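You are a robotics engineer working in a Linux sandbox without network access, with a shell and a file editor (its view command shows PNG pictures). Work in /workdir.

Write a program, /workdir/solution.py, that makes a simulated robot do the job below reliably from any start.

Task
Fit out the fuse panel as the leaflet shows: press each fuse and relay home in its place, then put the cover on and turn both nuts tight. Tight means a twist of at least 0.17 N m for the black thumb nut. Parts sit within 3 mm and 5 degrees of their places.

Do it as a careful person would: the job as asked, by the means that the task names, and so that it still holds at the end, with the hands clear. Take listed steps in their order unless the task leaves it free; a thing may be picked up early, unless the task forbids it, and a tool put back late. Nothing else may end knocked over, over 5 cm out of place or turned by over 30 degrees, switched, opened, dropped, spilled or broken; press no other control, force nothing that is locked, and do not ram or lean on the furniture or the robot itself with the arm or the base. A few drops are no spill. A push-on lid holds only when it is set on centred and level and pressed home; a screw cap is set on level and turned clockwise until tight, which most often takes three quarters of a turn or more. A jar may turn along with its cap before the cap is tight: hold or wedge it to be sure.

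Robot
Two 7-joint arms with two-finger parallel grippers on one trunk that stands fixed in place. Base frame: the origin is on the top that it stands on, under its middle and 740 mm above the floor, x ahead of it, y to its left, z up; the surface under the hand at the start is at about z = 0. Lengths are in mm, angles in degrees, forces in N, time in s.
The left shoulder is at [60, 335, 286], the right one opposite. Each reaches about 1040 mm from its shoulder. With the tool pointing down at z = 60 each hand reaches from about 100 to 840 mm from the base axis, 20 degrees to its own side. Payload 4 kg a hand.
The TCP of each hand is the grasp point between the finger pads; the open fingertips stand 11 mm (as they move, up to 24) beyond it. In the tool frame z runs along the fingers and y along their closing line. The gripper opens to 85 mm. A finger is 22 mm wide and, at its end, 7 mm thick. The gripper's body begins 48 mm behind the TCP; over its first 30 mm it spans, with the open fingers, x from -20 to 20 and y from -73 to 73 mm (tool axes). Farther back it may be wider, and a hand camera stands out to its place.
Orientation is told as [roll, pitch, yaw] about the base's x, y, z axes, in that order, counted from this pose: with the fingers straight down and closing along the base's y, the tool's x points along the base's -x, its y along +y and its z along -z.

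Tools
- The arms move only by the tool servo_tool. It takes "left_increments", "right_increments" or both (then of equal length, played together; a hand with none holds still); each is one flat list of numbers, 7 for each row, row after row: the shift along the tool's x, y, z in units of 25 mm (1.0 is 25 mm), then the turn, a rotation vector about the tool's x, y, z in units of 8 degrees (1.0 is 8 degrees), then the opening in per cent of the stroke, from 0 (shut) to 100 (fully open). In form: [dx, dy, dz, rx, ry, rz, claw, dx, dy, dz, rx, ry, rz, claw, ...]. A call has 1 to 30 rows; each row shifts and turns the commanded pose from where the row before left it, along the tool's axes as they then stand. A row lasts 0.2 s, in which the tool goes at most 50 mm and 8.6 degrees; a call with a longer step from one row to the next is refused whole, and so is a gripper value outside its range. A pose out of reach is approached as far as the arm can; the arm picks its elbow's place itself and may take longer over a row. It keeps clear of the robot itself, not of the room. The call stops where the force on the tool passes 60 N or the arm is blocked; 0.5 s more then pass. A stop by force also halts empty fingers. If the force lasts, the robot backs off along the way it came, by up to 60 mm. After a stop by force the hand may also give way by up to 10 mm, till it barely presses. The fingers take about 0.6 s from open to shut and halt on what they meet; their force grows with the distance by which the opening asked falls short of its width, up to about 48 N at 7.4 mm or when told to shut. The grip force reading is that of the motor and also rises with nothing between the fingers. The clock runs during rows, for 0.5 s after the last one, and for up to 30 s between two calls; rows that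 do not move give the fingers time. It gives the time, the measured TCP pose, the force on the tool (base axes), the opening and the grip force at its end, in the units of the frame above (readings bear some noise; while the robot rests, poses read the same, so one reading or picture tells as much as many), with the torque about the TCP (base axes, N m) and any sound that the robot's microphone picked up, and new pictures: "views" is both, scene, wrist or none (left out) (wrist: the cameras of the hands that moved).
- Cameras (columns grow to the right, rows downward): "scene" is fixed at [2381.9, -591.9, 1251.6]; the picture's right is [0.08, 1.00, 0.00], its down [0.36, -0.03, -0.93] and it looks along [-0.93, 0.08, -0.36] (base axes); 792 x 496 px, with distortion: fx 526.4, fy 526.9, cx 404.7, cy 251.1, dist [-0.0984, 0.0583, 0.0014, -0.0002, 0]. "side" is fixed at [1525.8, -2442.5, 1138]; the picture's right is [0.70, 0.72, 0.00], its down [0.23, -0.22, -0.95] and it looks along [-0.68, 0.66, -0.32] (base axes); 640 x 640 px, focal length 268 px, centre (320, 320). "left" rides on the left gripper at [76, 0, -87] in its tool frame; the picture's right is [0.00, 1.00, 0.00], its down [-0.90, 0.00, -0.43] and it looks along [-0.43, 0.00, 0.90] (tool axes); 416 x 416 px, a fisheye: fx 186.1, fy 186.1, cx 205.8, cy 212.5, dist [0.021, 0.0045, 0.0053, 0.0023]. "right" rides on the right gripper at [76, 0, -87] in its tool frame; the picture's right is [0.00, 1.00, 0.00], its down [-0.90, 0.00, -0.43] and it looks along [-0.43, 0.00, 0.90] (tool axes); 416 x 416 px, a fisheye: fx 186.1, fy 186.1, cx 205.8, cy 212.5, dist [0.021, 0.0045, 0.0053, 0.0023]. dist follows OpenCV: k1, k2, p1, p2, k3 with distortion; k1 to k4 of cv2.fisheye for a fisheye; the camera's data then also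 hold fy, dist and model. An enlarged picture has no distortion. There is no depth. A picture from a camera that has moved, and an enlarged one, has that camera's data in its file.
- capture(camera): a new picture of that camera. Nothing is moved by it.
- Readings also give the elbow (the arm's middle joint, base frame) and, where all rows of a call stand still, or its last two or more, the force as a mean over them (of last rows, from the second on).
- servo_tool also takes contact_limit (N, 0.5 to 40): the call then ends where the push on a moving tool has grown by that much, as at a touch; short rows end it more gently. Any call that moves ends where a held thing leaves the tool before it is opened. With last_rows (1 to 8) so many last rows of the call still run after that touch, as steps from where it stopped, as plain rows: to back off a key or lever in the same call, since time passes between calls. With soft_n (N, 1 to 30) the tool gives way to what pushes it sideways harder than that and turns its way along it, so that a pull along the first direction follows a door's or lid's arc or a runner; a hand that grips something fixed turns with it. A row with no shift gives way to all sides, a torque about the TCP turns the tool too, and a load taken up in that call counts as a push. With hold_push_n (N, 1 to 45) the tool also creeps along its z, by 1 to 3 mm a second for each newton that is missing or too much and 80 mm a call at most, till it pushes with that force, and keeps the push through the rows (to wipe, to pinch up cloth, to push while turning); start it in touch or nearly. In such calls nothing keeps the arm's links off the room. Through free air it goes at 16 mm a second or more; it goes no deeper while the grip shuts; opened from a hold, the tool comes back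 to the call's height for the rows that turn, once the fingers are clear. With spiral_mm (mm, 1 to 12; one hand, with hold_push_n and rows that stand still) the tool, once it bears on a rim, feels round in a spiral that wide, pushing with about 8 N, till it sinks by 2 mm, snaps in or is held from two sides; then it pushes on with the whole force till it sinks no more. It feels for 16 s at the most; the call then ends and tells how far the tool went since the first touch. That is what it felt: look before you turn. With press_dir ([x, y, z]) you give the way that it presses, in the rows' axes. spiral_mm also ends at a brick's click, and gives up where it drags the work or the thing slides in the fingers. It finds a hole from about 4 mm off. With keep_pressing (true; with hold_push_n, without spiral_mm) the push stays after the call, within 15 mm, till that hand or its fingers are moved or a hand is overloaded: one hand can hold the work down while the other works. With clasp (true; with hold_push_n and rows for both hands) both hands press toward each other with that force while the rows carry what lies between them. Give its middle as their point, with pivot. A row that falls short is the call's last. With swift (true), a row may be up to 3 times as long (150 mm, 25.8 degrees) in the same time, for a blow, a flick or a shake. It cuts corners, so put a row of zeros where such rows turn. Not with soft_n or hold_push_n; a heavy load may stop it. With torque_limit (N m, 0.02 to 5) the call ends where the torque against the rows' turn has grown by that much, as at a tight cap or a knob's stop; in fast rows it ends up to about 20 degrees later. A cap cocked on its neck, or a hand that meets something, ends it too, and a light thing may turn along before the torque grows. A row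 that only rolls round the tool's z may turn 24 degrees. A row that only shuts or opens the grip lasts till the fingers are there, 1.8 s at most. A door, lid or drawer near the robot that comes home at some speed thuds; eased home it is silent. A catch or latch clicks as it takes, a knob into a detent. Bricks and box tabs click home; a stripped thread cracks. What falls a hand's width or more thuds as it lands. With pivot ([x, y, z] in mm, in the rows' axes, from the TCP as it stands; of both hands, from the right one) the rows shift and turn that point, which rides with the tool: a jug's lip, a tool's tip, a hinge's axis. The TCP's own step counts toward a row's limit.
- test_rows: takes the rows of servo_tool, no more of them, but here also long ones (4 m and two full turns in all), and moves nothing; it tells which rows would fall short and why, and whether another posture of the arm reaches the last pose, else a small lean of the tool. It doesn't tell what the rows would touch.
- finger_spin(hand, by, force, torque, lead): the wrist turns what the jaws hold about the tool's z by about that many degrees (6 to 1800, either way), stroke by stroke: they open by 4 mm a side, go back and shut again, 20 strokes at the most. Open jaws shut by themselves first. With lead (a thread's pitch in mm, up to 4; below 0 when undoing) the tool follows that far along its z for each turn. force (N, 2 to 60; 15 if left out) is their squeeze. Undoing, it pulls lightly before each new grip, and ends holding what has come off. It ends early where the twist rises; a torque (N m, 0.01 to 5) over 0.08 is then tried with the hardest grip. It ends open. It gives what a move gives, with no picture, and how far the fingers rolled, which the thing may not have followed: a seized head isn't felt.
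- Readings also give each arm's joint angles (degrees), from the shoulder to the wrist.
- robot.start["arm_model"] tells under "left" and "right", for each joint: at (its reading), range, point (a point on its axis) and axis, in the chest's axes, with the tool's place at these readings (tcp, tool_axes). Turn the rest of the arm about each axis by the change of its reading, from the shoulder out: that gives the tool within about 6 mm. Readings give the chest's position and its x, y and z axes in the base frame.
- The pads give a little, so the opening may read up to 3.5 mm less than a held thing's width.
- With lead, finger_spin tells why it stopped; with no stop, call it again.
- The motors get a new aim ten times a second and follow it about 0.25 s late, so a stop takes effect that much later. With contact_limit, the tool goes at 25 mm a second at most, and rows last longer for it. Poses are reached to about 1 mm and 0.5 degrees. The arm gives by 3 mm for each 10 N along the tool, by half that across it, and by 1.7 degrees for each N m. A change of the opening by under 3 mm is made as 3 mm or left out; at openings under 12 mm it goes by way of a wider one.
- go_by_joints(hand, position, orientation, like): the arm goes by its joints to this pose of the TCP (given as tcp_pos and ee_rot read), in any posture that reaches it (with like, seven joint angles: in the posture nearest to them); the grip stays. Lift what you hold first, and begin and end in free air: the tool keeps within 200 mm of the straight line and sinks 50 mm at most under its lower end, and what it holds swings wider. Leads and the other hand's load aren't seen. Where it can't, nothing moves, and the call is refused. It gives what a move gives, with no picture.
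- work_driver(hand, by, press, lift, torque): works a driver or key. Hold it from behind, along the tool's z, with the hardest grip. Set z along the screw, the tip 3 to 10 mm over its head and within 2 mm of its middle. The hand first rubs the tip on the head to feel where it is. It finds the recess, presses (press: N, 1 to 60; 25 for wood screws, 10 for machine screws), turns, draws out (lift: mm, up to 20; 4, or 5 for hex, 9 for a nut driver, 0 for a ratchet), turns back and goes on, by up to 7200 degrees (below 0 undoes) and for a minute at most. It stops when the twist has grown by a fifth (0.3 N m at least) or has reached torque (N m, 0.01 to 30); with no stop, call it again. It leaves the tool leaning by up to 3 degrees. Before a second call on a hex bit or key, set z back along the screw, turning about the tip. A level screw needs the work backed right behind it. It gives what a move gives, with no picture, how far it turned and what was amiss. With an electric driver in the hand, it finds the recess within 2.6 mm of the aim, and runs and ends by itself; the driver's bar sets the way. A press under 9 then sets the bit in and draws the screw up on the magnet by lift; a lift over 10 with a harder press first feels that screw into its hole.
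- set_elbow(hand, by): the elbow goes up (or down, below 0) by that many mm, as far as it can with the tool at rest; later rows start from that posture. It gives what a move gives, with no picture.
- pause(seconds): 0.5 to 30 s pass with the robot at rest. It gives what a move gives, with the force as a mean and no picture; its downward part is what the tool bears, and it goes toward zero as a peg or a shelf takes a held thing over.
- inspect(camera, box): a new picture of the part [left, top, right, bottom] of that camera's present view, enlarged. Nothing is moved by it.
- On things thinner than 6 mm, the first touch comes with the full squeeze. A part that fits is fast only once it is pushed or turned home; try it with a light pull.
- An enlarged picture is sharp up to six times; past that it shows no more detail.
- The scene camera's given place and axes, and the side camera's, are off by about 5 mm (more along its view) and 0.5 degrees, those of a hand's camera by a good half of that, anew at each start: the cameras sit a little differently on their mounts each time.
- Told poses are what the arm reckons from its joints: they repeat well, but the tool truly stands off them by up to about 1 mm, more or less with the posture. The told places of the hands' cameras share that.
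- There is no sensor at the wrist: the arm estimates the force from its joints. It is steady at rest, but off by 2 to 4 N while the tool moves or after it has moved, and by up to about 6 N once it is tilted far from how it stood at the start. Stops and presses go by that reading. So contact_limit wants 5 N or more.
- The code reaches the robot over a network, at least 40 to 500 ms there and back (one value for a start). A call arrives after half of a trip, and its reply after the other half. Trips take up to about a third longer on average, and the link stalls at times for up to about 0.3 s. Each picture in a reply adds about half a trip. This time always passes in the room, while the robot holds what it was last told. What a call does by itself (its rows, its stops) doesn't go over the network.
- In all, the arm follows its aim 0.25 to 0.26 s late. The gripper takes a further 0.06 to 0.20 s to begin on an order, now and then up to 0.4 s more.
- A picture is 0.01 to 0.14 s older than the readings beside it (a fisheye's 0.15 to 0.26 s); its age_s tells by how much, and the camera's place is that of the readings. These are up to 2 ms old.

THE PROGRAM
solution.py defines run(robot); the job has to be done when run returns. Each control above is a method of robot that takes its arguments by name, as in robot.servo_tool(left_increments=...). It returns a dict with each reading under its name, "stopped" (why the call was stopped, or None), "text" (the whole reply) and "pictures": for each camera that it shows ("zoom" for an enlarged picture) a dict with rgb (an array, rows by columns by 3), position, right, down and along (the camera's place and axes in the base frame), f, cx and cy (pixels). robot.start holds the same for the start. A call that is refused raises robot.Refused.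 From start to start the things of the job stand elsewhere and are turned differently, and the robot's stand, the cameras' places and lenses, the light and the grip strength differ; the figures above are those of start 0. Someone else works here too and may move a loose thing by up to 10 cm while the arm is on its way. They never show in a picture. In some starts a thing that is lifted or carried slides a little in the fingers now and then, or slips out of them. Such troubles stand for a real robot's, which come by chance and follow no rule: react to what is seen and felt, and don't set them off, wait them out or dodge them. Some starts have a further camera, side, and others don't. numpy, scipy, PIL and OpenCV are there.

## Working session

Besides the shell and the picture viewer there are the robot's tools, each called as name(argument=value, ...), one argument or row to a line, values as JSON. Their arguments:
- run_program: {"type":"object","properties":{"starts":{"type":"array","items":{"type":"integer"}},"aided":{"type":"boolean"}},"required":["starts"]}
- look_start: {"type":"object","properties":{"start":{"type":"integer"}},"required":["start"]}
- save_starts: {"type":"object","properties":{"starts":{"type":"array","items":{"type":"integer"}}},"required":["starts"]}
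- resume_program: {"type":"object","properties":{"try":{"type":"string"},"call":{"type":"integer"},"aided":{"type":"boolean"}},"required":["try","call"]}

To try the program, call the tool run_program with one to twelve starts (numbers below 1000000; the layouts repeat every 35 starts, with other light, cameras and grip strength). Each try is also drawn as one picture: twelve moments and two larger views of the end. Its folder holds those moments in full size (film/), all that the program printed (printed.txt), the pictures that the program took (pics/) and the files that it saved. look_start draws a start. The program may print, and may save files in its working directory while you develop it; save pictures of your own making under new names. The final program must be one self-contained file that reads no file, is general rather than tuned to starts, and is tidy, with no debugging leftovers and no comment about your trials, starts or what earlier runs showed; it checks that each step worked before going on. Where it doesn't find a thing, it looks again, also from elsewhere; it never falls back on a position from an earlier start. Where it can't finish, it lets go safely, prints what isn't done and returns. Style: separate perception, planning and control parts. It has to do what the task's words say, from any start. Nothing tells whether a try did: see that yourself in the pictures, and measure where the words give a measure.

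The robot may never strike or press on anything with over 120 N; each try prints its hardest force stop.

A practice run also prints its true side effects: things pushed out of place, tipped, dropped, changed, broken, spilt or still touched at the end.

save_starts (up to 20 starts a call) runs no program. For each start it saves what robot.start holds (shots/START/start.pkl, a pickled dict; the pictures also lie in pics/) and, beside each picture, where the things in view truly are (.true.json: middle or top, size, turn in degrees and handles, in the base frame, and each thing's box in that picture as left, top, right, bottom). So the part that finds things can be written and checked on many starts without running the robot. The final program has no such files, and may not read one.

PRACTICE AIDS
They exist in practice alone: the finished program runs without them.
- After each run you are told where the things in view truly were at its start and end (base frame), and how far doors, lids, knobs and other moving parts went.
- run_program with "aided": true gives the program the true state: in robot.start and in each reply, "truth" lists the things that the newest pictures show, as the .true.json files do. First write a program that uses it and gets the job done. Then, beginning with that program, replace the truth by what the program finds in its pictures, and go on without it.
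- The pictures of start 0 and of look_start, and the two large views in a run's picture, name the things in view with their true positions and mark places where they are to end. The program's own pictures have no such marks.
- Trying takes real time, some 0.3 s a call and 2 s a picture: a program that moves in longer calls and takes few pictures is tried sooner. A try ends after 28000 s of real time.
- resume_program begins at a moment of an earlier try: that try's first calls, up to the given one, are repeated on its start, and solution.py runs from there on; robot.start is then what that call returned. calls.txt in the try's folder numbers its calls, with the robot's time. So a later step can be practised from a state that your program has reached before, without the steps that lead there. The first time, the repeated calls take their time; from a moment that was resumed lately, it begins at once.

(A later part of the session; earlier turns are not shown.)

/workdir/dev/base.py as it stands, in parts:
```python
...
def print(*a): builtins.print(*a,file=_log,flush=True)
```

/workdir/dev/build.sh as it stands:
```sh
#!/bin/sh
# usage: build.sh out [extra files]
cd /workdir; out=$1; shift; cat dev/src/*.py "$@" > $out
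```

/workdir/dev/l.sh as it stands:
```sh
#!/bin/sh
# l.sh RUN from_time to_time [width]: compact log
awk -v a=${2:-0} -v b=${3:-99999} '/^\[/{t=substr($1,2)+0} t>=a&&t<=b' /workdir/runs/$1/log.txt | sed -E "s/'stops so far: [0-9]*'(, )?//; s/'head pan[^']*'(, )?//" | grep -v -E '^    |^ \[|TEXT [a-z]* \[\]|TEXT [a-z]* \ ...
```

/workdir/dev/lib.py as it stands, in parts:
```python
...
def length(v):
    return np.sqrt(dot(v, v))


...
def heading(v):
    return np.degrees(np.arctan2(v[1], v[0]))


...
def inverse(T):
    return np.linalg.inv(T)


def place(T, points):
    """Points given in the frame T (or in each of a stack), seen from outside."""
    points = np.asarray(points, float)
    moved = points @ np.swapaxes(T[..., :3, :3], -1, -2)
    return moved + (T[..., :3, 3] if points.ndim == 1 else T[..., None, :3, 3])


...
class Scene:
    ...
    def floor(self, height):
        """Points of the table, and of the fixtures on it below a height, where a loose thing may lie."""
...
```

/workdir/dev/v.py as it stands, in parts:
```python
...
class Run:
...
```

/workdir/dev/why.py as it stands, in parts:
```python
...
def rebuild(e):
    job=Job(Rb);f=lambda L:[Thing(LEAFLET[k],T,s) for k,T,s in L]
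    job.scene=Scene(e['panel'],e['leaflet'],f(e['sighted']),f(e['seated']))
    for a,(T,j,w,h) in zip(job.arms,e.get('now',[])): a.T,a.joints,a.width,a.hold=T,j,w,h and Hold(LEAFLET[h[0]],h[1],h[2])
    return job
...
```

run_program(
  starts=[104,97],
)

```text
start 104: the program ran to its end; ended at 505 s after 237 calls; force stops 0; side effects: none; picture: runs/043_start104/film.png
truly, at the start (base frame, mm): panel cover middle [961.0, 73.0, 34.0], turned -167.0 degrees; yellow blade fuse middle [174.0, -40.0, 4.0], turned -45.0 degrees; yellow blade fuse middle [548.0, 138.0, 4.0], turned -120.0 degrees; yellow blade fuse middle [519.0, -145.0, 4.0], turned 147.0 degrees; yellow blade fuse middle [487.0, 84.0, 4.0], turned -3.0 degrees; green blade fuse middle [449.0, -230.0, 4.0], turned -62.0 degrees; green blade fuse middle [302.0, -218.0, 4.0], turned 153.0 degrees; green blade fuse middle [140.0, -107.0, 4.0], turned -104.0 degrees; orange blade fuse middle [229.0, -117.0, 8.0], turned -97.0 degrees; orange blade fuse middle [326.0, 102.0, 4.0], turned -142.0 degrees; red blade fuse middle [611.0, 60.0, 5.0], turned 88.0 degrees; blue blade fuse middle [473.0, -67.0, 8.0], turned -60.0 degrees; blue blade fuse middle [186.0, 88.0, 4.0], turned 173.0 degrees; brown relay middle [433.0, -37.0, 17.0], turned 0.0 degrees; white relay middle [507.0, -266.0, 14.0], turned 162.0 degrees; black relay middle [611.0, -151.0, 14.0], turned -163.0 degrees
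truly, at the end (base frame, mm): panel cover middle [961.0, 73.0, 34.0], turned -167.0 degrees; yellow blade fuse middle [174.0, -40.0, 4.0], turned -45.0 degrees; yellow blade fuse middle [548.0, 138.0, 4.0], turned -120.0 degrees; yellow blade fuse middle [519.0, -145.0, 4.0], turned 147.0 degrees; yellow blade fuse middle [487.0, 84.0, 4.0], turned -3.0 degrees; green blade fuse middle [449.0, -230.0, 4.0], turned -62.0 degrees; green blade fuse middle [302.0, -218.0, 4.0], turned 153.0 degrees; green blade fuse middle [140.0, -107.0, 4.0], turned -104.0 degrees; orange blade fuse middle [229.0, -117.0, 8.0], turned -97.0 degrees; orange blade fuse middle [326.0, 102.0, 4.0], turned -142.0 degrees; red blade fuse middle [611.0, 60.0, 5.0], turned 88.0 degrees; blue blade fuse middle [473.0, -67.0, 8.0], turned -60.0 degrees; blue blade fuse middle [186.0, 88.0, 4.0], turned 173.0 degrees; brown relay middle [433.0, -37.0, 17.0], turned 0.0 degrees; white relay middle [504.0, -272.0, 14.0], turned 166.0 degrees; black relay middle [611.0, -151.0, 14.0], turned -163.0 degrees

start 97: the program ran to its end; ended at 573 s after 272 calls; force stops 0; side effects: none; picture: runs/043_start97/film.png
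truly, at the start (base frame, mm): panel cover middle [918.0, 9.0, 34.0], turned -103.0 degrees; yellow blade fuse middle [451.0, -157.0, 4.0], turned 40.0 degrees; yellow blade fuse middle [468.0, -106.0, 8.0], turned -116.0 degrees; yellow blade fuse middle [159.0, -2.0, 4.0], turned 123.0 degrees; yellow blade fuse middle [461.0, -30.0, 21.0], turned -52.0 degrees; green blade fuse middle [564.0, -205.0, 4.0], turned 5.0 degrees; green blade fuse middle [686.0, 19.0, 8.0], turned 61.0 degrees; green blade fuse middle [322.0, -247.0, 4.0], turned 154.0 degrees; orange blade fuse middle [564.0, -259.0, 4.0], turned 14.0 degrees; orange blade fuse middle [353.0, 112.0, 4.0], turned 57.0 degrees; red blade fuse middle [237.0, -131.0, 4.0], turned -51.0 degrees; blue blade fuse middle [456.0, 94.0, 4.0], turned 27.0 degrees; blue blade fuse middle [380.0, -204.0, 4.0], turned -117.0 degrees; brown relay middle [588.0, 94.0, 14.0], turned 102.0 degrees; white relay middle [259.0, 162.0, 14.0], turned -84.0 degrees; black relay middle [470.0, 23.0, 18.0], turned 133.0 degrees
truly, at the end (base frame, mm): panel cover middle [918.0, 9.0, 34.0], turned -103.0 degrees; yellow blade fuse middle [451.0, -157.0, 4.0], turned 40.0 degrees; yellow blade fuse middle [468.0, -106.0, 8.0], turned -116.0 degrees; yellow blade fuse middle [159.0, -2.0, 4.0], turned 123.0 degrees; yellow blade fuse middle [461.0, -30.0, 21.0], turned -52.0 degrees; green blade fuse middle [564.0, -205.0, 4.0], turned 5.0 degrees; green blade fuse middle [686.0, 19.0, 8.0], turned 61.0 degrees; green blade fuse middle [322.0, -247.0, 4.0], turned 154.0 degrees; orange blade fuse middle [564.0, -259.0, 4.0], turned 14.0 degrees; orange blade fuse middle [353.0, 112.0, 4.0], turned 57.0 degrees; red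 blade fuse middle [237.0, -131.0, 4.0], turned -51.0 degrees; blue blade fuse middle [456.0, 94.0, 4.0], turned 27.0 degrees; blue blade fuse middle [380.0, -204.0, 4.0], turned -117.0 degrees; brown relay middle [588.0, 94.0, 14.0], turned 102.0 degrees; white relay middle [259.0, 162.0, 14.0], turned -84.0 degrees; black relay middle [470.0, 23.0, 18.0], turned 133.0 degrees
```

```bash
cd /workdir; python dev/s.py 043 '*' 900; for s in 97 104; do dev/l.sh 043_start$s 0 2900 130 | grep -E "locate|shut|PRINT" | head -40; done
```

```text
043_start97 [570s c266] Sd
   [291s c153|prep] fetcheddrr!drrd
   [460s c216|prep] flippedd
   [554s c262|prep] fetchedd
043_start104 [502s c233] S
   [254s c125|prep] fetchedd!dd
   [374s c181|prep] flippedd
   [470s c226|prep] fetcheddrr
[225s c118] locate v 61 0.80 [757. 88.] <thumb nut [757.2 87.6 10.1] up[0 0 -1.] s=0.82>
[238s c125] shut hold[-0.3 0 17.4]z[0.26 0 0.97]w23.5 12.9 36.5 -> None L [757.2 92.8 27.3] F [-0.5 -1.7 -0.3] w 23.7
[268s c142] locate v 65 1.00 [520 100.] <thumb nut [519.4 99.9 10 ] up[0 -0.01 -1. ] s=0.79>
[287s c151] shut hold[-0.3 0 14.8]z[0.01 0 1. ]w23.5 12.9 36.5 -> None R [518.6 100 24.7] F [-0.9 1.3 -0.5] w 22.7
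[291s c153] PRINT fetched
[354s c174] locate v 69 1.00 [480 -219.] <thumb nut [493.4 -206.3 9.8] up[0 0 -1.] s=0.68>
[367s c181] shut hold[0.2 0 14.4]z[0 0 1.]w23.5 12.9 36.5 -> None R [492.5 -205.7 24.5] F [0.4 0.5 -0.1] w 23.7
[372s c183] PRINT fetched
[426s c203] locate v 73 1.00 [480 -219.] <thumb nut [489.8 -220 11.5] up[0.84 -0.01 -0.54] s=0.70>
[444s c210] shut hold[-0.6 0 17.5]z[0.84 0 -0.54]w23.5 12.9 36.5 -> None R [489.9 -219. 29.1] F [0.5 0.8 0.4] w 22.1
[460s c216] PRINT flipped
[475s c227] locate v 77 1.00 [480 -220.] <thumb nut [477.3 -221.3 10.5] up[0.91 0.42 0 ] s=0.73>
[500s c235] shut hold[-3. 0 19.2]z[0.87 0 0.5 ]w23.5 12.9 36.5 -> None R [473.8 -227.9 28.8] F [-1. 2.2 0.7] w 23.0
[538s c253] locate v 81 1.00 [440 -220.] <thumb nut [439.4 -220.2 9.7] up[0 0.01 -1. ] s=0.74>
[550s c260] shut hold[0.4 0 17.5]z[0.01 0 1. ]w23.5 12.9 36.5 -> None R [439.1 -220 27.6] F [-0.1 1.3 -0.1] w 22.4
[554s c262] PRINT fetched
[235s c116] locate v 61 0.74 [669. -179.] <thumb nut [668.5 -179.3 10.1] up[0 0 -1.] s=0.75>
[250s c123] shut hold[0 0 14.4]z[0.01 0 1. ]w23.5 12.9 36.5 -> None R [668.7 -179.2 25. ] F [0.8 -1. 3. ] w 23.0
[254s c125] PRINT fetched
[294s c143] locate v 65 1.00 [640 -200.] <thumb nut [644.9 -183.1 10 ] up[-0.02 -0.01 -1. ] s=0.76>
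[311s c150] shut hold[0.3 0 15. ]z[-0.02 0 1. ]w23.5 12.9 36.5 -> None R [645.3 -183. 25.3] F [0.2 -0.8 2. ] w 22.1
[316s c152] PRINT fetched
[346s c168] locate v 69 1.00 [640 -199.] <thumb nut [645.7 -193.7 11.6] up[-0.27 0.8 -0.54] s=0.78>
[360s c175] shut hold[-0.3 0 17.1]z[-0.84 0 -0.54]w23.5 12.9 36.5 -> None R [644.5 -193.8 29.6] F [0.4 -0.8 1.6] w 22.7
[374s c181] PRINT flipped
[389s c192] locate v 73 1.00 [640 -199.] <thumb nut [637.7 -199.1 10.6] up[0 1. -0.] s=0.75>
[408s c199] shut hold[-0.2 0 18.8]z[-0.86 0 0.5 ]w23.5 12.9 36.5 -> None R [637.7 -208.6 26.9] F [-1. -1.6 2.8] w 22.1
[447s c217] locate v 77 1.00 [640 -240.] <thumb nut [640 -239.5 10 ] up[0 0 -1.] s=0.76>
[465s c224] shut hold[-0.3 0 14.4]z[0 0 1.]w23.5 12.9 36.5 -> None R [639.2 -239.4 24.8] F [1.6 -1.1 2.9] w 23.7
[470s c226] PRINT fetched
```

```bash
cd /workdir; dev/build.sh dev/lib.py; dev/build.sh solution.py dev/dbg.py
```

```text
(no output)
```

run_program(
  starts=[132,139,123,144,147,149,151,152,153,120,122,125],
)

```text
start 132: the program ran to its end; ended at 3091 s after 1470 calls; force stops 0; side effects: none; picture: runs/044_start132/film.png
truly, at the start (base frame, mm): panel cover middle [918.0, 9.0, 34.0], turned -103.0 degrees; yellow blade fuse middle [451.0, -157.0, 4.0], turned 40.0 degrees; yellow blade fuse middle [468.0, -106.0, 8.0], turned -116.0 degrees; yellow blade fuse middle [159.0, -2.0, 4.0], turned 123.0 degrees; yellow blade fuse middle [461.0, -30.0, 21.0], turned -52.0 degrees; green blade fuse middle [564.0, -205.0, 4.0], turned 5.0 degrees; green blade fuse middle [686.0, 19.0, 8.0], turned 61.0 degrees; green blade fuse middle [322.0, -247.0, 4.0], turned 154.0 degrees; orange blade fuse middle [564.0, -259.0, 4.0], turned 14.0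 degrees; orange blade fuse middle [353.0, 112.0, 4.0], turned 57.0 degrees; red blade fuse middle [237.0, -131.0, 4.0], turned -51.0 degrees; blue blade fuse middle [456.0, 94.0, 4.0], turned 27.0 degrees; blue blade fuse middle [380.0, -204.0, 4.0], turned -117.0 degrees; brown relay middle [588.0, 94.0, 14.0], turned 102.0 degrees; white relay middle [259.0, 162.0, 14.0], turned -84.0 degrees; black relay middle [470.0, 23.0, 18.0], turned 133.0 degrees
truly, at the end (base frame, mm): panel cover middle [581.0, -38.0, 48.0], turned 0.0 degrees; yellow blade fuse middle [594.0, -86.0, 29.0], turned 180.0 degrees; yellow blade fuse middle [510.0, -40.0, 28.0], turned -180.0 degrees; yellow blade fuse middle [538.0, -86.0, 29.0], turned -180.0 degrees; yellow blade fuse middle [622.0, -40.0, 29.0], turned 0.0 degrees; green blade fuse middle [510.0, -86.0, 29.0], turned 180.0 degrees; green blade fuse middle [566.0, -40.0, 28.0], turned -180.0 degrees; green blade fuse middle [650.0, -40.0, 29.0], turned 180.0 degrees; orange blade fuse middle [594.0, -40.0, 29.0], turned 180.0 degrees; orange blade fuse middle [650.0, -86.0, 28.0], turned -180.0 degrees; red blade fuse middle [566.0, -86.0, 29.0], turned 180.0 degrees; blue blade fuse middle [538.0, -40.0, 28.0], turned 180.0 degrees; blue blade fuse middle [622.0, -86.0, 29.0], turned 180.0 degrees; brown relay middle [514.0, 12.0, 32.0], turned 0.0 degrees; white relay middle [558.0, 12.0, 32.0], turned 0.0 degrees; black relay middle [602.0, 12.0, 32.0], turned 1.0 degrees

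start 139: the program ran to its end; ended at 2866 s after 1401 calls; force stops 0; side effects: none; picture: runs/044_start139/film.png
truly, at the start (base frame, mm): panel cover middle [961.0, 73.0, 34.0], turned -167.0 degrees; yellow blade fuse middle [174.0, -40.0, 4.0], turned -45.0 degrees; yellow blade fuse middle [548.0, 138.0, 4.0], turned -120.0 degrees; yellow blade fuse middle [519.0, -145.0, 4.0], turned 147.0 degrees; yellow blade fuse middle [487.0, 84.0, 4.0], turned -3.0 degrees; green blade fuse middle [449.0, -230.0, 4.0], turned -62.0 degrees; green blade fuse middle [302.0, -218.0, 4.0], turned 153.0 degrees; green blade fuse middle [140.0, -107.0, 4.0], turned -104.0 degrees; orange blade fuse middle [229.0, -117.0, 8.0], turned -97.0 degrees; orange blade fuse middle [326.0, 102.0, 4.0], turned -142.0 degrees; red blade fuse middle [611.0, 60.0, 5.0], turned 88.0 degrees; blue blade fuse middle [473.0, -67.0, 8.0], turned -60.0 degrees; blue blade fuse middle [186.0, 88.0, 4.0], turned 173.0 degrees; brown relay middle [433.0, -37.0, 17.0], turned 0.0 degrees; white relay middle [507.0, -266.0, 14.0], turned 162.0 degrees; black relay middle [611.0, -151.0, 14.0], turned -163.0 degrees
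truly, at the end (base frame, mm): panel cover middle [581.0, -38.0, 48.0], turned 180.0 degrees; yellow blade fuse middle [510.0, -40.0, 29.0], turned 180.0 degrees; yellow blade fuse middle [622.0, -40.0, 29.0], turned -180.0 degrees; yellow blade fuse middle [594.0, -86.0, 29.0], turned -180.0 degrees; yellow blade fuse middle [538.0, -86.0, 28.0], turned 0.0 degrees; green blade fuse middle [650.0, -40.0, 29.0], turned 180.0 degrees; green blade fuse middle [566.0, -40.0, 29.0], turned 180.0 degrees; green blade fuse middle [510.0, -86.0, 28.0], turned -180.0 degrees; orange blade fuse middle [594.0, -40.0, 28.0], turned -180.0 degrees; orange blade fuse middle [650.0, -86.0, 28.0], turned -180.0 degrees; red blade fuse middle [566.0, -86.0, 28.0], turned 0.0 degrees; blue blade fuse middle [622.0, -86.0, 29.0], turned 0.0 degrees; blue blade fuse middle [538.0, -40.0, 28.0], turned -180.0 degrees; brown relay middle [513.0, 12.0, 32.0], turned 0.0 degrees; white relay middle [558.0, 12.0, 32.0], turned 0.0 degrees; black relay middle [602.0, 12.0, 32.0], turned 0.0 degrees

start 123: the program ran to its end; ended at 3261 s after 1459 calls; force stops 1, the hardest at 60 N; side effects: none; picture: runs/044_start123/film.png
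truly, at the start (base frame, mm): panel cover middle [947.0, 18.0, 34.0], turned -23.0 degrees; yellow blade fuse middle [189.0, 93.0, 4.0], turned 157.0 degrees; yellow blade fuse middle [464.0, 153.0, 4.0], turned 103.0 degrees; yellow blade fuse middle [193.0, 15.0, 4.0], turned -43.0 degrees; yellow blade fuse middle [435.0, -33.0, 7.0], turned 0.0 degrees; green blade fuse middle [372.0, -8.0, 4.0], turned -2.0 degrees; green blade fuse middle [322.0, -158.0, 4.0], turned 17.0 degrees; green blade fuse middle [349.0, 105.0, 4.0], turned -138.0 degrees; orange blade fuse middle [571.0, 55.0, 7.0], turned 90.0 degrees; orange blade fuse middle [530.0, -130.0, 7.0], turned -90.0 degrees; red blade fuse middle [546.0, 120.0, 4.0], turned -59.0 degrees; blue blade fuse middle [148.0, -160.0, 4.0], turned -137.0 degrees; blue blade fuse middle [186.0, -97.0, 4.0], turned 38.0 degrees; brown relay middle [447.0, -205.0, 14.0], turned -101.0 degrees; white relay middle [331.0, -243.0, 14.0], turned 167.0 degrees; black relay middle [497.0, 58.0, 16.0], turned 90.0 degrees
truly, at the end (base frame, mm): panel cover middle [581.0, -39.0, 48.0], turned 0.0 degrees; yellow blade fuse middle [510.0, -40.0, 28.0], turned 180.0 degrees; yellow blade fuse middle [538.0, -86.0, 29.0], turned -180.0 degrees; yellow blade fuse middle [594.0, -86.0, 29.0], turned -180.0 degrees; yellow blade fuse middle [622.0, -40.0, 29.0], turned 180.0 degrees; green blade fuse middle [510.0, -86.0, 28.0], turned 180.0 degrees; green blade fuse middle [566.0, -40.0, 28.0], turned 180.0 degrees; green blade fuse middle [650.0, -40.0, 29.0], turned -180.0 degrees; orange blade fuse middle [594.0, -40.0, 29.0], turned -180.0 degrees; orange blade fuse middle [650.0, -86.0, 29.0], turned -180.0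 degrees; red blade fuse middle [566.0, -86.0, 29.0], turned -180.0 degrees; blue blade fuse middle [622.0, -86.0, 29.0], turned -180.0 degrees; blue blade fuse middle [538.0, -40.0, 29.0], turned -180.0 degrees; brown relay middle [514.0, 12.0, 32.0], turned 0.0 degrees; white relay middle [558.0, 12.0, 32.0], turned 0.0 degrees; black relay middle [602.0, 12.0, 32.0], turned 0.0 degrees

start 144: the program ran to its end; ended at 1558 s after 842 calls; force stops 0; side effects: none; picture: runs/044_start144/film.png
truly, at the start (base frame, mm): panel cover middle [937.0, -24.0, 34.0], turned 14.0 degrees; yellow blade fuse middle [405.0, -148.0, 8.0], turned -175.0 degrees; yellow blade fuse middle [274.0, -54.0, 4.0], turned 2.0 degrees; yellow blade fuse middle [281.0, -226.0, 4.0], turned -47.0 degrees; yellow blade fuse middle [151.0, -278.0, 4.0], turned -155.0 degrees; green blade fuse middle [426.0, -59.0, 8.0], turned -93.0 degrees; green blade fuse middle [494.0, -208.0, 4.0], turned 121.0 degrees; green blade fuse middle [147.0, -220.0, 4.0], turned -100.0 degrees; orange blade fuse middle [406.0, 42.0, 4.0], turned 94.0 degrees; orange blade fuse middle [647.0, 73.0, 4.0], turned -69.0 degrees; red blade fuse middle [465.0, -299.0, 4.0], turned -156.0 degrees; blue blade fuse middle [513.0, 26.0, 4.0], turned -148.0 degrees; blue blade fuse middle [198.0, -220.0, 4.0], turned 81.0 degrees; brown relay middle [113.0, -90.0, 14.0], turned 26.0 degrees; white relay middle [229.0, 122.0, 14.0], turned 55.0 degrees; black relay middle [341.0, -283.0, 14.0], turned -116.0 degrees
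truly, at the end (base frame, mm): panel cover middle [937.0, -24.0, 34.0], turned 14.0 degrees; yellow blade fuse middle [405.0, -148.0, 8.0], turned -175.0 degrees; yellow blade fuse middle [274.0, -54.0, 4.0], turned 2.0 degrees; yellow blade fuse middle [281.0, -226.0, 4.0], turned -47.0 degrees; yellow blade fuse middle [151.0, -278.0, 4.0], turned -155.0 degrees; green blade fuse middle [426.0, -59.0, 8.0], turned -93.0 degrees; green blade fuse middle [494.0, -208.0, 4.0], turned 121.0 degrees; green blade fuse middle [147.0, -220.0, 4.0], turned -100.0 degrees; orange blade fuse middle [406.0, 42.0, 4.0], turned 94.0 degrees; orange blade fuse middle [647.0, 73.0, 4.0], turned -69.0 degrees; red blade fuse middle [465.0, -299.0, 4.0], turned -156.0 degrees; blue blade fuse middle [513.0, 26.0, 4.0], turned -148.0 degrees; blue blade fuse middle [198.0, -220.0, 4.0], turned 81.0 degrees; brown relay middle [464.0, -38.0, 32.0], turned 0.0 degrees; white relay middle [239.0, 220.0, 14.0], turned 58.0 degrees; black relay middle [341.0, -283.0, 14.0], turned -116.0 degrees
              ^^^^^^^^^^^^^^^^^^^^^^^^^^^^^^^^^^^^
SystemExit: too many surveys

start 147: the program ran to its end; ended at 3043 s after 1418 calls; force stops 0; side effects: none; picture: runs/044_start147/film.png
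truly, at the start (base frame, mm): panel cover middle [816.0, -237.0, 34.0], turned 22.0 degrees; yellow blade fuse middle [368.0, -187.0, 4.0], turned -89.0 degrees; yellow blade fuse middle [161.0, -171.0, 4.0], turned 26.0 degrees; yellow blade fuse middle [165.0, -30.0, 5.0], turned -172.0 degrees; yellow blade fuse middle [337.0, 20.0, 4.0], turned 163.0 degrees; green blade fuse middle [323.0, 81.0, 4.0], turned -11.0 degrees; green blade fuse middle [406.0, -168.0, 9.0], turned -90.0 degrees; green blade fuse middle [394.0, 30.0, 4.0], turned 81.0 degrees; orange blade fuse middle [419.0, -49.0, 8.0], turned -51.0 degrees; orange blade fuse middle [356.0, -274.0, 4.0], turned 126.0 degrees; red blade fuse middle [221.0, 67.0, 4.0], turned -162.0 degrees; blue blade fuse middle [452.0, -263.0, 4.0], turned -111.0 degrees; blue blade fuse middle [641.0, -21.0, 8.0], turned -60.0 degrees; brown relay middle [480.0, 44.0, 14.0], turned 37.0 degrees; white relay middle [476.0, -193.0, 14.0], turned 32.0 degrees; black relay middle [302.0, -57.0, 14.0], turned -45.0 degrees
truly, at the end (base frame, mm): panel cover middle [531.0, -87.0, 48.0], turned 0.0 degrees; yellow blade fuse middle [572.0, -90.0, 29.0], turned 180.0 degrees; yellow blade fuse middle [460.0, -90.0, 28.0], turned 180.0 degrees; yellow blade fuse middle [488.0, -136.0, 28.0], turned 0.0 degrees; yellow blade fuse middle [544.0, -136.0, 29.0], turned 180.0 degrees; green blade fuse middle [460.0, -136.0, 28.0], turned -180.0 degrees; green blade fuse middle [516.0, -90.0, 29.0], turned 0.0 degrees; green blade fuse middle [600.0, -90.0, 29.0], turned 180.0 degrees; orange blade fuse middle [544.0, -90.0, 28.0], turned -180.0 degrees; orange blade fuse middle [600.0, -136.0, 28.0], turned 180.0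 degrees; red blade fuse middle [516.0, -136.0, 28.0], turned 180.0 degrees; blue blade fuse middle [572.0, -136.0, 29.0], turned 180.0 degrees; blue blade fuse middle [488.0, -90.0, 28.0], turned -180.0 degrees; brown relay middle [464.0, -38.0, 32.0], turned 0.0 degrees; white relay middle [508.0, -38.0, 32.0], turned 0.0 degrees; black relay middle [552.0, -37.0, 32.0], turned 1.0 degrees

start 149: the program ran to its end; ended at 3098 s after 1485 calls; force stops 1, the hardest at 60 N; side effects: none; picture: runs/044_start149/film.png
truly, at the start (base frame, mm): panel cover middle [862.0, 69.0, 34.0], turned 150.0 degrees; yellow blade fuse middle [312.0, -283.0, 4.0], turned -9.0 degrees; yellow blade fuse middle [172.0, -294.0, 4.0], turned 120.0 degrees; yellow blade fuse middle [503.0, 52.0, 4.0], turned -1.0 degrees; yellow blade fuse middle [163.0, -181.0, 4.0], turned -125.0 degrees; green blade fuse middle [394.0, 64.0, 4.0], turned -25.0 degrees; green blade fuse middle [202.0, -54.0, 4.0], turned -130.0 degrees; green blade fuse middle [126.0, 53.0, 4.0], turned -132.0 degrees; orange blade fuse middle [112.0, -118.0, 4.0], turned 11.0 degrees; orange blade fuse middle [574.0, -278.0, 4.0], turned -152.0 degrees; red blade fuse middle [489.0, -256.0, 4.0], turned 75.0 degrees; blue blade fuse middle [278.0, -302.0, 4.0], turned -143.0 degrees; blue blade fuse middle [392.0, -25.0, 7.0], turned 180.0 degrees; brown relay middle [238.0, 25.0, 14.0], turned 137.0 degrees; white relay middle [407.0, -235.0, 14.0], turned -82.0 degrees; black relay middle [570.0, 50.0, 14.0], turned -139.0 degrees
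truly, at the end (base frame, mm): panel cover middle [531.0, -88.0, 48.0], turned 0.0 degrees; yellow blade fuse middle [488.0, -136.0, 29.0], turned 0.0 degrees; yellow blade fuse middle [544.0, -136.0, 28.0], turned -180.0 degrees; yellow blade fuse middle [572.0, -90.0, 29.0], turned -180.0 degrees; yellow blade fuse middle [460.0, -90.0, 29.0], turned -180.0 degrees; green blade fuse middle [600.0, -90.0, 29.0], turned -180.0 degrees; green blade fuse middle [460.0, -136.0, 28.0], turned 0.0 degrees; green blade fuse middle [516.0, -90.0, 28.0], turned 180.0 degrees; orange blade fuse middle [600.0, -136.0, 29.0], turned -180.0 degrees; orange blade fuse middle [544.0, -90.0, 29.0], turned -180.0 degrees; red blade fuse middle [516.0, -136.0, 29.0], turned 180.0 degrees; blue blade fuse middle [488.0, -90.0, 29.0], turned -180.0 degrees; blue blade fuse middle [572.0, -136.0, 28.0], turned 0.0 degrees; brown relay middle [464.0, -38.0, 32.0], turned 0.0 degrees; white relay middle [508.0, -38.0, 32.0], turned 0.0 degrees; black relay middle [552.0, -38.0, 32.0], turned 0.0 degrees

start 151: the program ran to its end; ended at 3400 s after 1337 calls; force stops 0; side effects: none; picture: runs/044_start151/film.png
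truly, at the start (base frame, mm): panel cover middle [922.0, 7.0, 34.0], turned 91.0 degrees; yellow blade fuse middle [201.0, 101.0, 4.0], turned -52.0 degrees; yellow blade fuse middle [436.0, -225.0, 4.0], turned -167.0 degrees; yellow blade fuse middle [148.0, -68.0, 4.0], turned 142.0 degrees; yellow blade fuse middle [551.0, 98.0, 4.0], turned -169.0 degrees; green blade fuse middle [658.0, -241.0, 4.0], turned 102.0 degrees; green blade fuse middle [348.0, 72.0, 4.0], turned -157.0 degrees; green blade fuse middle [415.0, -59.0, 6.0], turned 85.0 degrees; orange blade fuse middle [160.0, -143.0, 4.0], turned -104.0 degrees; orange blade fuse middle [299.0, -57.0, 4.0], turned -27.0 degrees; red blade fuse middle [477.0, 72.0, 4.0], turned 122.0 degrees; blue blade fuse middle [229.0, 53.0, 4.0], turned 90.0 degrees; blue blade fuse middle [264.0, -209.0, 4.0], turned -179.0 degrees; brown relay middle [364.0, -286.0, 14.0], turned 156.0 degrees; white relay middle [226.0, -102.0, 17.0], turned -180.0 degrees; black relay middle [461.0, 13.0, 14.0], turned -107.0 degrees
truly, at the end (base frame, mm): panel cover middle [581.0, -88.0, 48.0], turned 180.0 degrees; yellow blade fuse middle [510.0, -90.0, 28.0], turned 180.0 degrees; yellow blade fuse middle [622.0, -90.0, 29.0], turned 0.0 degrees; yellow blade fuse middle [538.0, -136.0, 28.0], turned 180.0 degrees; yellow blade fuse middle [594.0, -136.0, 28.0], turned -180.0 degrees; green blade fuse middle [510.0, -136.0, 29.0], turned 180.0 degrees; green blade fuse middle [566.0, -90.0, 29.0], turned -180.0 degrees; green blade fuse middle [650.0, -90.0, 29.0], turned -180.0 degrees; orange blade fuse middle [594.0, -90.0, 29.0], turned -180.0 degrees; orange blade fuse middle [650.0, -136.0, 29.0], turned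 -180.0 degrees; red blade fuse middle [566.0, -136.0, 28.0], turned 180.0 degrees; blue blade fuse middle [622.0, -136.0, 28.0], turned -180.0 degrees; blue blade fuse middle [538.0, -90.0, 29.0], turned -180.0 degrees; brown relay middle [514.0, -38.0, 32.0], turned 0.0 degrees; white relay middle [558.0, -38.0, 32.0], turned 0.0 degrees; black relay middle [602.0, -38.0, 32.0], turned 0.0 degrees

start 152: the program ran to its end; ended at 3104 s after 1384 calls; force stops 1, the hardest at 60 N; side effects: none; picture: runs/044_start152/film.png
truly, at the start (base frame, mm): panel cover middle [930.0, -132.0, 34.0], turned 83.0 degrees; yellow blade fuse middle [414.0, -334.0, 4.0], turned -149.0 degrees; yellow blade fuse middle [200.0, -234.0, 4.0], turned -26.0 degrees; yellow blade fuse middle [505.0, 52.0, 4.0], turned -17.0 degrees; yellow blade fuse middle [476.0, -232.0, 4.0], turned -50.0 degrees; green blade fuse middle [168.0, -33.0, 4.0], turned 8.0 degrees; green blade fuse middle [598.0, -254.0, 4.0], turned 69.0 degrees; green blade fuse middle [349.0, -216.0, 4.0], turned 167.0 degrees; orange blade fuse middle [220.0, 73.0, 4.0], turned -18.0 degrees; orange blade fuse middle [439.0, -102.0, 7.0], turned 0.0 degrees; red blade fuse middle [359.0, 55.0, 4.0], turned 124.0 degrees; blue blade fuse middle [746.0, 10.0, 4.0], turned 96.0 degrees; blue blade fuse middle [186.0, -103.0, 4.0], turned 28.0 degrees; brown relay middle [583.0, 52.0, 14.0], turned 61.0 degrees; white relay middle [428.0, 83.0, 14.0], turned -4.0 degrees; black relay middle [537.0, -262.0, 14.0], turned -72.0 degrees
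truly, at the end (base frame, mm): panel cover middle [580.0, -87.0, 48.0], turned 180.0 degrees; yellow blade fuse middle [538.0, -136.0, 29.0], turned -180.0 degrees; yellow blade fuse middle [594.0, -136.0, 29.0], turned -180.0 degrees; yellow blade fuse middle [622.0, -90.0, 28.0], turned -180.0 degrees; yellow blade fuse middle [510.0, -90.0, 29.0], turned 180.0 degrees; green blade fuse middle [566.0, -90.0, 29.0], turned -180.0 degrees; green blade fuse middle [510.0, -136.0, 29.0], turned 180.0 degrees; green blade fuse middle [650.0, -90.0, 29.0], turned 0.0 degrees; orange blade fuse middle [650.0, -136.0, 28.0], turned 0.0 degrees; orange blade fuse middle [594.0, -90.0, 29.0], turned 180.0 degrees; red blade fuse middle [566.0, -136.0, 28.0], turned -180.0 degrees; blue blade fuse middle [622.0, -136.0, 28.0], turned 180.0 degrees; blue blade fuse middle [538.0, -90.0, 29.0], turned -180.0 degrees; brown relay middle [513.0, -38.0, 32.0], turned 0.0 degrees; white relay middle [558.0, -38.0, 32.0], turned 0.0 degrees; black relay middle [602.0, -38.0, 32.0], turned 0.0 degrees

start 153: the program ran to its end; ended at 2760 s after 1347 calls; force stops 0; side effects: none; picture: runs/044_start153/film.png
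truly, at the start (base frame, mm): panel cover middle [920.0, -34.0, 34.0], turned 11.0 degrees; yellow blade fuse middle [320.0, -172.0, 4.0], turned 75.0 degrees; yellow blade fuse middle [339.0, 107.0, 4.0], turned 55.0 degrees; yellow blade fuse middle [264.0, 87.0, 4.0], turned -44.0 degrees; yellow blade fuse middle [261.0, -159.0, 4.0], turned 43.0 degrees; green blade fuse middle [490.0, -208.0, 4.0], turned -40.0 degrees; green blade fuse middle [578.0, 56.0, 4.0], turned 90.0 degrees; green blade fuse middle [158.0, 106.0, 4.0], turned -161.0 degrees; orange blade fuse middle [218.0, -78.0, 6.0], turned -180.0 degrees; orange blade fuse middle [616.0, -236.0, 4.0], turned 151.0 degrees; red blade fuse middle [455.0, 106.0, 4.0], turned -112.0 degrees; blue blade fuse middle [229.0, -7.0, 4.0], turned 36.0 degrees; blue blade fuse middle [483.0, -128.0, 7.0], turned -90.0 degrees; brown relay middle [244.0, -216.0, 14.0], turned 85.0 degrees; white relay middle [442.0, -62.0, 15.0], turned 0.0 degrees; black relay middle [543.0, 133.0, 14.0], turned -123.0 degrees
truly, at the end (base frame, mm): panel cover middle [580.0, -38.0, 48.0], turned -180.0 degrees; yellow blade fuse middle [622.0, -40.0, 28.0], turned 180.0 degrees; yellow blade fuse middle [510.0, -40.0, 29.0], turned -180.0 degrees; yellow blade fuse middle [538.0, -86.0, 29.0], turned -180.0 degrees; yellow blade fuse middle [594.0, -86.0, 29.0], turned 180.0 degrees; green blade fuse middle [510.0, -86.0, 28.0], turned -180.0 degrees; green blade fuse middle [650.0, -40.0, 28.0], turned -180.0 degrees; green blade fuse middle [566.0, -40.0, 28.0], turned 180.0 degrees; orange blade fuse middle [594.0, -40.0, 28.0], turned 0.0 degrees; orange blade fuse middle [650.0, -86.0, 29.0], turned -180.0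 degrees; red blade fuse middle [566.0, -86.0, 29.0], turned -180.0 degrees; blue blade fuse middle [622.0, -86.0, 29.0], turned 0.0 degrees; blue blade fuse middle [538.0, -40.0, 28.0], turned 180.0 degrees; brown relay middle [514.0, 12.0, 32.0], turned 0.0 degrees; white relay middle [558.0, 12.0, 32.0], turned 0.0 degrees; black relay middle [602.0, 12.0, 32.0], turned 0.0 degrees

start 120: the program ran to its end; ended at 3176 s after 1348 calls; force stops 0; side effects: none; picture: runs/044_start120/film.png
truly, at the start (base frame, mm): panel cover middle [900.0, -49.0, 34.0], turned 169.0 degrees; yellow blade fuse middle [476.0, 45.0, 4.0], turned 168.0 degrees; yellow blade fuse middle [364.0, 64.0, 4.0], turned 78.0 degrees; yellow blade fuse middle [202.0, -203.0, 4.0], turned -37.0 degrees; yellow blade fuse middle [429.0, 52.0, 4.0], turned 37.0 degrees; green blade fuse middle [517.0, -182.0, 7.0], turned -90.0 degrees; green blade fuse middle [536.0, 4.0, 7.0], turned 90.0 degrees; green blade fuse middle [304.0, 49.0, 4.0], turned 17.0 degrees; orange blade fuse middle [219.0, 86.0, 4.0], turned -109.0 degrees; orange blade fuse middle [260.0, -213.0, 4.0], turned 105.0 degrees; red blade fuse middle [263.0, -59.0, 4.0], turned 1.0 degrees; blue blade fuse middle [415.0, -235.0, 4.0], turned -127.0 degrees; blue blade fuse middle [645.0, 72.0, 4.0], turned -164.0 degrees; brown relay middle [482.0, -289.0, 14.0], turned -115.0 degrees; white relay middle [125.0, -36.0, 14.0], turned -76.0 degrees; black relay middle [339.0, -299.0, 14.0], turned 173.0 degrees
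truly, at the end (base frame, mm): panel cover middle [530.0, -88.0, 48.0], turned 180.0 degrees; yellow blade fuse middle [544.0, -136.0, 28.0], turned 0.0 degrees; yellow blade fuse middle [488.0, -136.0, 28.0], turned -180.0 degrees; yellow blade fuse middle [572.0, -90.0, 29.0], turned 180.0 degrees; yellow blade fuse middle [460.0, -90.0, 29.0], turned 180.0 degrees; green blade fuse middle [600.0, -90.0, 28.0], turned -180.0 degrees; green blade fuse middle [516.0, -90.0, 29.0], turned -180.0 degrees; green blade fuse middle [460.0, -136.0, 29.0], turned -180.0 degrees; orange blade fuse middle [600.0, -136.0, 29.0], turned -180.0 degrees; orange blade fuse middle [544.0, -90.0, 29.0], turned -180.0 degrees; red blade fuse middle [516.0, -136.0, 28.0], turned -180.0 degrees; blue blade fuse middle [572.0, -136.0, 29.0], turned 180.0 degrees; blue blade fuse middle [488.0, -90.0, 29.0], turned -180.0 degrees; brown relay middle [464.0, -38.0, 32.0], turned 0.0 degrees; white relay middle [508.0, -38.0, 32.0], turned 0.0 degrees; black relay middle [552.0, -38.0, 32.0], turned 0.0 degrees

start 122: the program ran to its end; ended at 2941 s after 1373 calls; force stops 0; side effects: none; picture: runs/044_start122/film.png
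truly, at the start (base frame, mm): panel cover middle [899.0, -96.0, 34.0], turned -141.0 degrees; yellow blade fuse middle [358.0, -231.0, 4.0], turned 175.0 degrees; yellow blade fuse middle [197.0, 87.0, 4.0], turned 34.0 degrees; yellow blade fuse middle [81.0, -60.0, 4.0], turned 62.0 degrees; yellow blade fuse middle [160.0, 169.0, 4.0], turned -68.0 degrees; green blade fuse middle [57.0, -120.0, 4.0], turned 124.0 degrees; green blade fuse middle [237.0, -6.0, 4.0], turned 145.0 degrees; green blade fuse middle [351.0, 64.0, 4.0], turned -168.0 degrees; orange blade fuse middle [278.0, -227.0, 4.0], turned 158.0 degrees; orange blade fuse middle [265.0, -166.0, 4.0], turned 135.0 degrees; red blade fuse middle [502.0, -207.0, 4.0], turned 118.0 degrees; blue blade fuse middle [409.0, -132.0, 7.0], turned -90.0 degrees; blue blade fuse middle [289.0, 77.0, 4.0], turned -118.0 degrees; brown relay middle [439.0, 57.0, 16.0], turned 90.0 degrees; white relay middle [384.0, 141.0, 14.0], turned -9.0 degrees; black relay middle [93.0, 98.0, 14.0], turned 105.0 degrees
truly, at the end (base frame, mm): panel cover middle [480.0, -38.0, 48.0], turned 180.0 degrees; yellow blade fuse middle [494.0, -86.0, 29.0], turned 180.0 degrees; yellow blade fuse middle [438.0, -86.0, 29.0], turned -180.0 degrees; yellow blade fuse middle [522.0, -40.0, 28.0], turned 0.0 degrees; yellow blade fuse middle [410.0, -40.0, 29.0], turned 180.0 degrees; green blade fuse middle [466.0, -40.0, 28.0], turned -180.0 degrees; green blade fuse middle [410.0, -86.0, 28.0], turned -180.0 degrees; green blade fuse middle [550.0, -40.0, 29.0], turned -180.0 degrees; orange blade fuse middle [494.0, -40.0, 29.0], turned -180.0 degrees; orange blade fuse middle [550.0, -86.0, 28.0], turned -180.0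 degrees; red blade fuse middle [466.0, -86.0, 28.0], turned 180.0 degrees; blue blade fuse middle [522.0, -86.0, 29.0], turned 180.0 degrees; blue blade fuse middle [438.0, -40.0, 29.0], turned -180.0 degrees; brown relay middle [414.0, 12.0, 32.0], turned 0.0 degrees; white relay middle [457.0, 12.0, 32.0], turned 0.0 degrees; black relay middle [502.0, 12.0, 32.0], turned 0.0 degrees

start 125: the program ran to its end; ended at 3057 s after 1391 calls; force stops 0; side effects: none; picture: runs/044_start125/film.png
truly, at the start (base frame, mm): panel cover middle [971.0, -31.0, 34.0], turned 57.0 degrees; yellow blade fuse middle [437.0, 34.0, 7.0], turned 0.0 degrees; yellow blade fuse middle [151.0, -140.0, 4.0], turned -59.0 degrees; yellow blade fuse middle [204.0, 70.0, 4.0], turned -177.0 degrees; yellow blade fuse middle [280.0, 96.0, 4.0], turned -103.0 degrees; green blade fuse middle [380.0, -7.0, 4.0], turned 177.0 degrees; green blade fuse middle [618.0, -167.0, 4.0], turned -69.0 degrees; green blade fuse middle [243.0, -8.0, 6.0], turned 90.0 degrees; orange blade fuse middle [234.0, -232.0, 4.0], turned -68.0 degrees; orange blade fuse middle [566.0, 83.0, 4.0], turned 91.0 degrees; red blade fuse middle [367.0, -166.0, 4.0], turned 83.0 degrees; blue blade fuse middle [363.0, 125.0, 4.0], turned 127.0 degrees; blue blade fuse middle [498.0, -203.0, 4.0], turned 0.0 degrees; brown relay middle [674.0, 123.0, 14.0], turned -77.0 degrees; white relay middle [294.0, -212.0, 14.0], turned -135.0 degrees; black relay middle [120.0, -3.0, 14.0], turned 0.0 degrees
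truly, at the end (base frame, mm): panel cover middle [580.0, -37.0, 48.0], turned 180.0 degrees; yellow blade fuse middle [510.0, -40.0, 29.0], turned -180.0 degrees; yellow blade fuse middle [594.0, -86.0, 29.0], turned -180.0 degrees; yellow blade fuse middle [538.0, -86.0, 28.0], turned -180.0 degrees; yellow blade fuse middle [622.0, -40.0, 28.0], turned -180.0 degrees; green blade fuse middle [650.0, -40.0, 29.0], turned 0.0 degrees; green blade fuse middle [510.0, -86.0, 29.0], turned 180.0 degrees; green blade fuse middle [566.0, -40.0, 29.0], turned -180.0 degrees; orange blade fuse middle [650.0, -86.0, 28.0], turned -180.0 degrees; orange blade fuse middle [594.0, -40.0, 29.0], turned -180.0 degrees; red blade fuse middle [566.0, -86.0, 29.0], turned 180.0 degrees; blue blade fuse middle [538.0, -40.0, 29.0], turned -180.0 degrees; blue blade fuse middle [622.0, -86.0, 29.0], turned 180.0 degrees; brown relay middle [513.0, 12.0, 32.0], turned 0.0 degrees; white relay middle [558.0, 12.0, 32.0], turned 0.0 degrees; black relay middle [602.0, 12.0, 32.0], turned 0.0 degrees
```

```bash
cd /workdir; python dev/s.py 044 '*' 700
```

```text
044_start120 [3176s c1346] S....p.r@....d.d....d.r..ld..@
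   [3176s c1346|thumb nut] The panel is fitted out, covered and screwed tight.
044_start122 [2941s c1371] S.r...p..g.....d.r....d.ld
   [1952s c1033|cover] the cover is no longer where it was.lld..
   [2941s c1371|thumb nut] The panel is fitted out, covered and screwed tight.
044_start123 [3261s c1454] S....dp..d....rr.drp.d.drr....ld.d@.
   [3261s c1454|thumb nut] The panel is fitted out, covered and screwed tight.
044_start125 [3057s c1388] S.@.p.p.p...rr..d.d....r...ld.d.d
   [3057s c1388|thumb nut] The panel is fitted out, covered and screwed tight.
044_start132 [3091s c1467] S....rrp.d..r..d@....@p.d.@p.l.l
   [1979s c1082|cover] the cover slipped from the left hand.l!ld.@.d
   [3091s c1467|thumb nut] The panel is fitted out, covered and screwed tight.
044_start139 [2866s c1394] S....rrp.........rrp...glrrrp.ld.d.
   [2866s c1394|thumb nut] The panel is fitted out, covered and screwed tight.
044_start144 [1558s c842] S..
   [313s c165|white relay] the white relay is no longer where it was.llSSS
   [764s c444|white relay] no white relay is to be seen.lSSS!lSl
044_start147 [3043s c1413] S..
   [334s c170|white relay] the right jaws shut to 0.0 mm on the white relay.l..p....dd.rr..r.d.rr@..d..ld
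   [2133s c1114|cover] the right arm was held up on its way.dl.@.
   [3043s c1413|thumb nut] The panel is fitted out, covered and screwed tight.
044_start149 [3098s c1483] S....p...d.d.
   [1130s c603|green fuse] the green fuse is no longer where it was.lp..ld....r.rp.ldd..d
   [3098s c1483|thumb nut] The panel is fitted out, covered and screwed tight.
044_start151 [3400s c1336] S....p.p.....dr.......ld..d
   [3400s c1336|thumb nut] The panel is fitted out, covered and screwed tight.
044_start152 [3103s c1384] S....p.p.......d.....ld.d.d
   [3103s c1384|thumb nut] The panel is fitted out, covered and screwed tight.
044_start153 [2760s c1340] S.rr..r.p...r...@.p..
   [1396s c768|orange fuse] the left jaws shut to 0.0 mm on the orange fuse.ll.r..rr.ld..
   [2760s c1340|thumb nut] The panel is fitted out, covered and screwed tight.
```

```bash
cd /workdir; ls runs/044_start144; dev/l.sh 044_start144 280 800 140 | grep -v TEXT | head -30; cat > tmp/t30.py <<'E'
from why import *
R=Run('044_start144');job=rebuild([e for e in R.events if e['tag']=='state'][0]);L=job.scene.leaflet;p=np.array([239,220,14.])
print(L[:3,3],heading(L[:3,0]),place(inverse(L),p), length(job.scene.floor(30)-p).min())
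E
dev/py tmp/t30.py
```

```text
calls.txt
events.pkl
film
film.png
log.txt
pics
printed.txt
solution.py
views.pkl
[280s c141] settle [465. -36.8 73. ]
[282s c142] feel [0 0 -23.5] 10 -> True L [464.6 -36.9 62.8] F [0 -0.2 -2.7] w 28.0
[286s c147] press 36 -> True L [463.9 -36.6 57.4] F [0.8 -1.1 -2.1] w 28.0
[288s c149] ==== FIT white relay [508.7 -37.6 37. ] real 597 [-8. 14. 0 86. 0 80 114.] [43. 41. 2. 83. -2. 54. -130.]
[299s c159] locate v 68 0.58 [227. 118.] <white relay [226.4 118. 13.2] up[-1. -0.01 -0.01] s=0.57>
[299s c159] PICK <white relay [226.4 118. 13.2] up[-1. -0.01 -0.01] s=0.57> [508.7 -37.6 37. ]
[313s c165] refine v 71 [0 0 0 0 0 0.] 0.00
[313s c165] PRINT Setback: the white relay is no longer where it was.
[313s c165] RECOVER
[318s c167] feel [-0.3 0.5 60 ] 30 5 -> False R [226.4 118.2 148.4] F [-0.7 -0.7 0.5] w 46.4
[318s c167] LOOK_ROUND [226. 118.3 87.8]
[343s c185] locate v 76 0.57 [226. 118.] <white relay [247.3 140.5 23.1] up[0 0 -1.] s=0.03>
[343s c185] LOOK_ROUND [226.4 118. 13.2]
[364s c200] locate v 83 0.28 [209. -27.] <white relay [211.6 -20.7 43.1] up[-0.12 -0.05 -0.99] s=0.13>
[377s c209] locate v 86 0.26 [287. -30.] <white relay [297.6 -22.3 47. ] up[0 0 -1.] s=0.13>
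[377s c209] SURVEY
[478s c277] locate v 131 0.36 [287. -62.] <white relay [288.2 -58.4 30.4] up[0.01 0 -1. ] s=0.18>
[513s c288] locate v 134 0.26 [296. -212.] <white relay [301.1 -208. 24. ] up[0 -0.01 -1. ] s=0.19>
[525s c297] locate v 137 0.25 [417. -174.] <white relay [416.1 -172.6 26.6] up[-0.01 0 -1. ] s=0.13>
[525s c297] SURVEY
[621s c366] locate v 182 0.27 [383. -9.] <white relay [390.3 -20.3 26.4] up[0 0 -1.] s=0.13>
[656s c377] locate v 185 0.26 [290 -237.] <white relay [294. -236.6 24.5] up[-0.01 -0.01 -1. ] s=0.19>
[668s c386] locate v 188 0.24 [274. -297.] <white relay [273.5 -281.1 24.6] up[-0.02 -0.24 -0.97] s=0.31>
[668s c386] SURVEY
[764s c444] PRINT Setback: no white relay is to be seen.
[764s c444] RECOVER
[764s c444] LOOK_ROUND [732.9 -326.8 213.2]
[266.5 144.9   0. ] 4.0 [-22.2  76.8  14. ] 28.442925306655784
```

```bash
cd /workdir; cp -r runs/044_start144 keep/; cd dev; python v.py 044_start144 12-14,72-75,91,94 0.6 5; ls ../runs/044_start144/film
```

```text
00_0s.png
01_51s.png
02_97s.png
03_182s.png
04_260s.png
05_363s.png
06_448s.png
07_636s.png
08_888s.png
09_1128s.png
10_1328s.png
11_1558s.png
```

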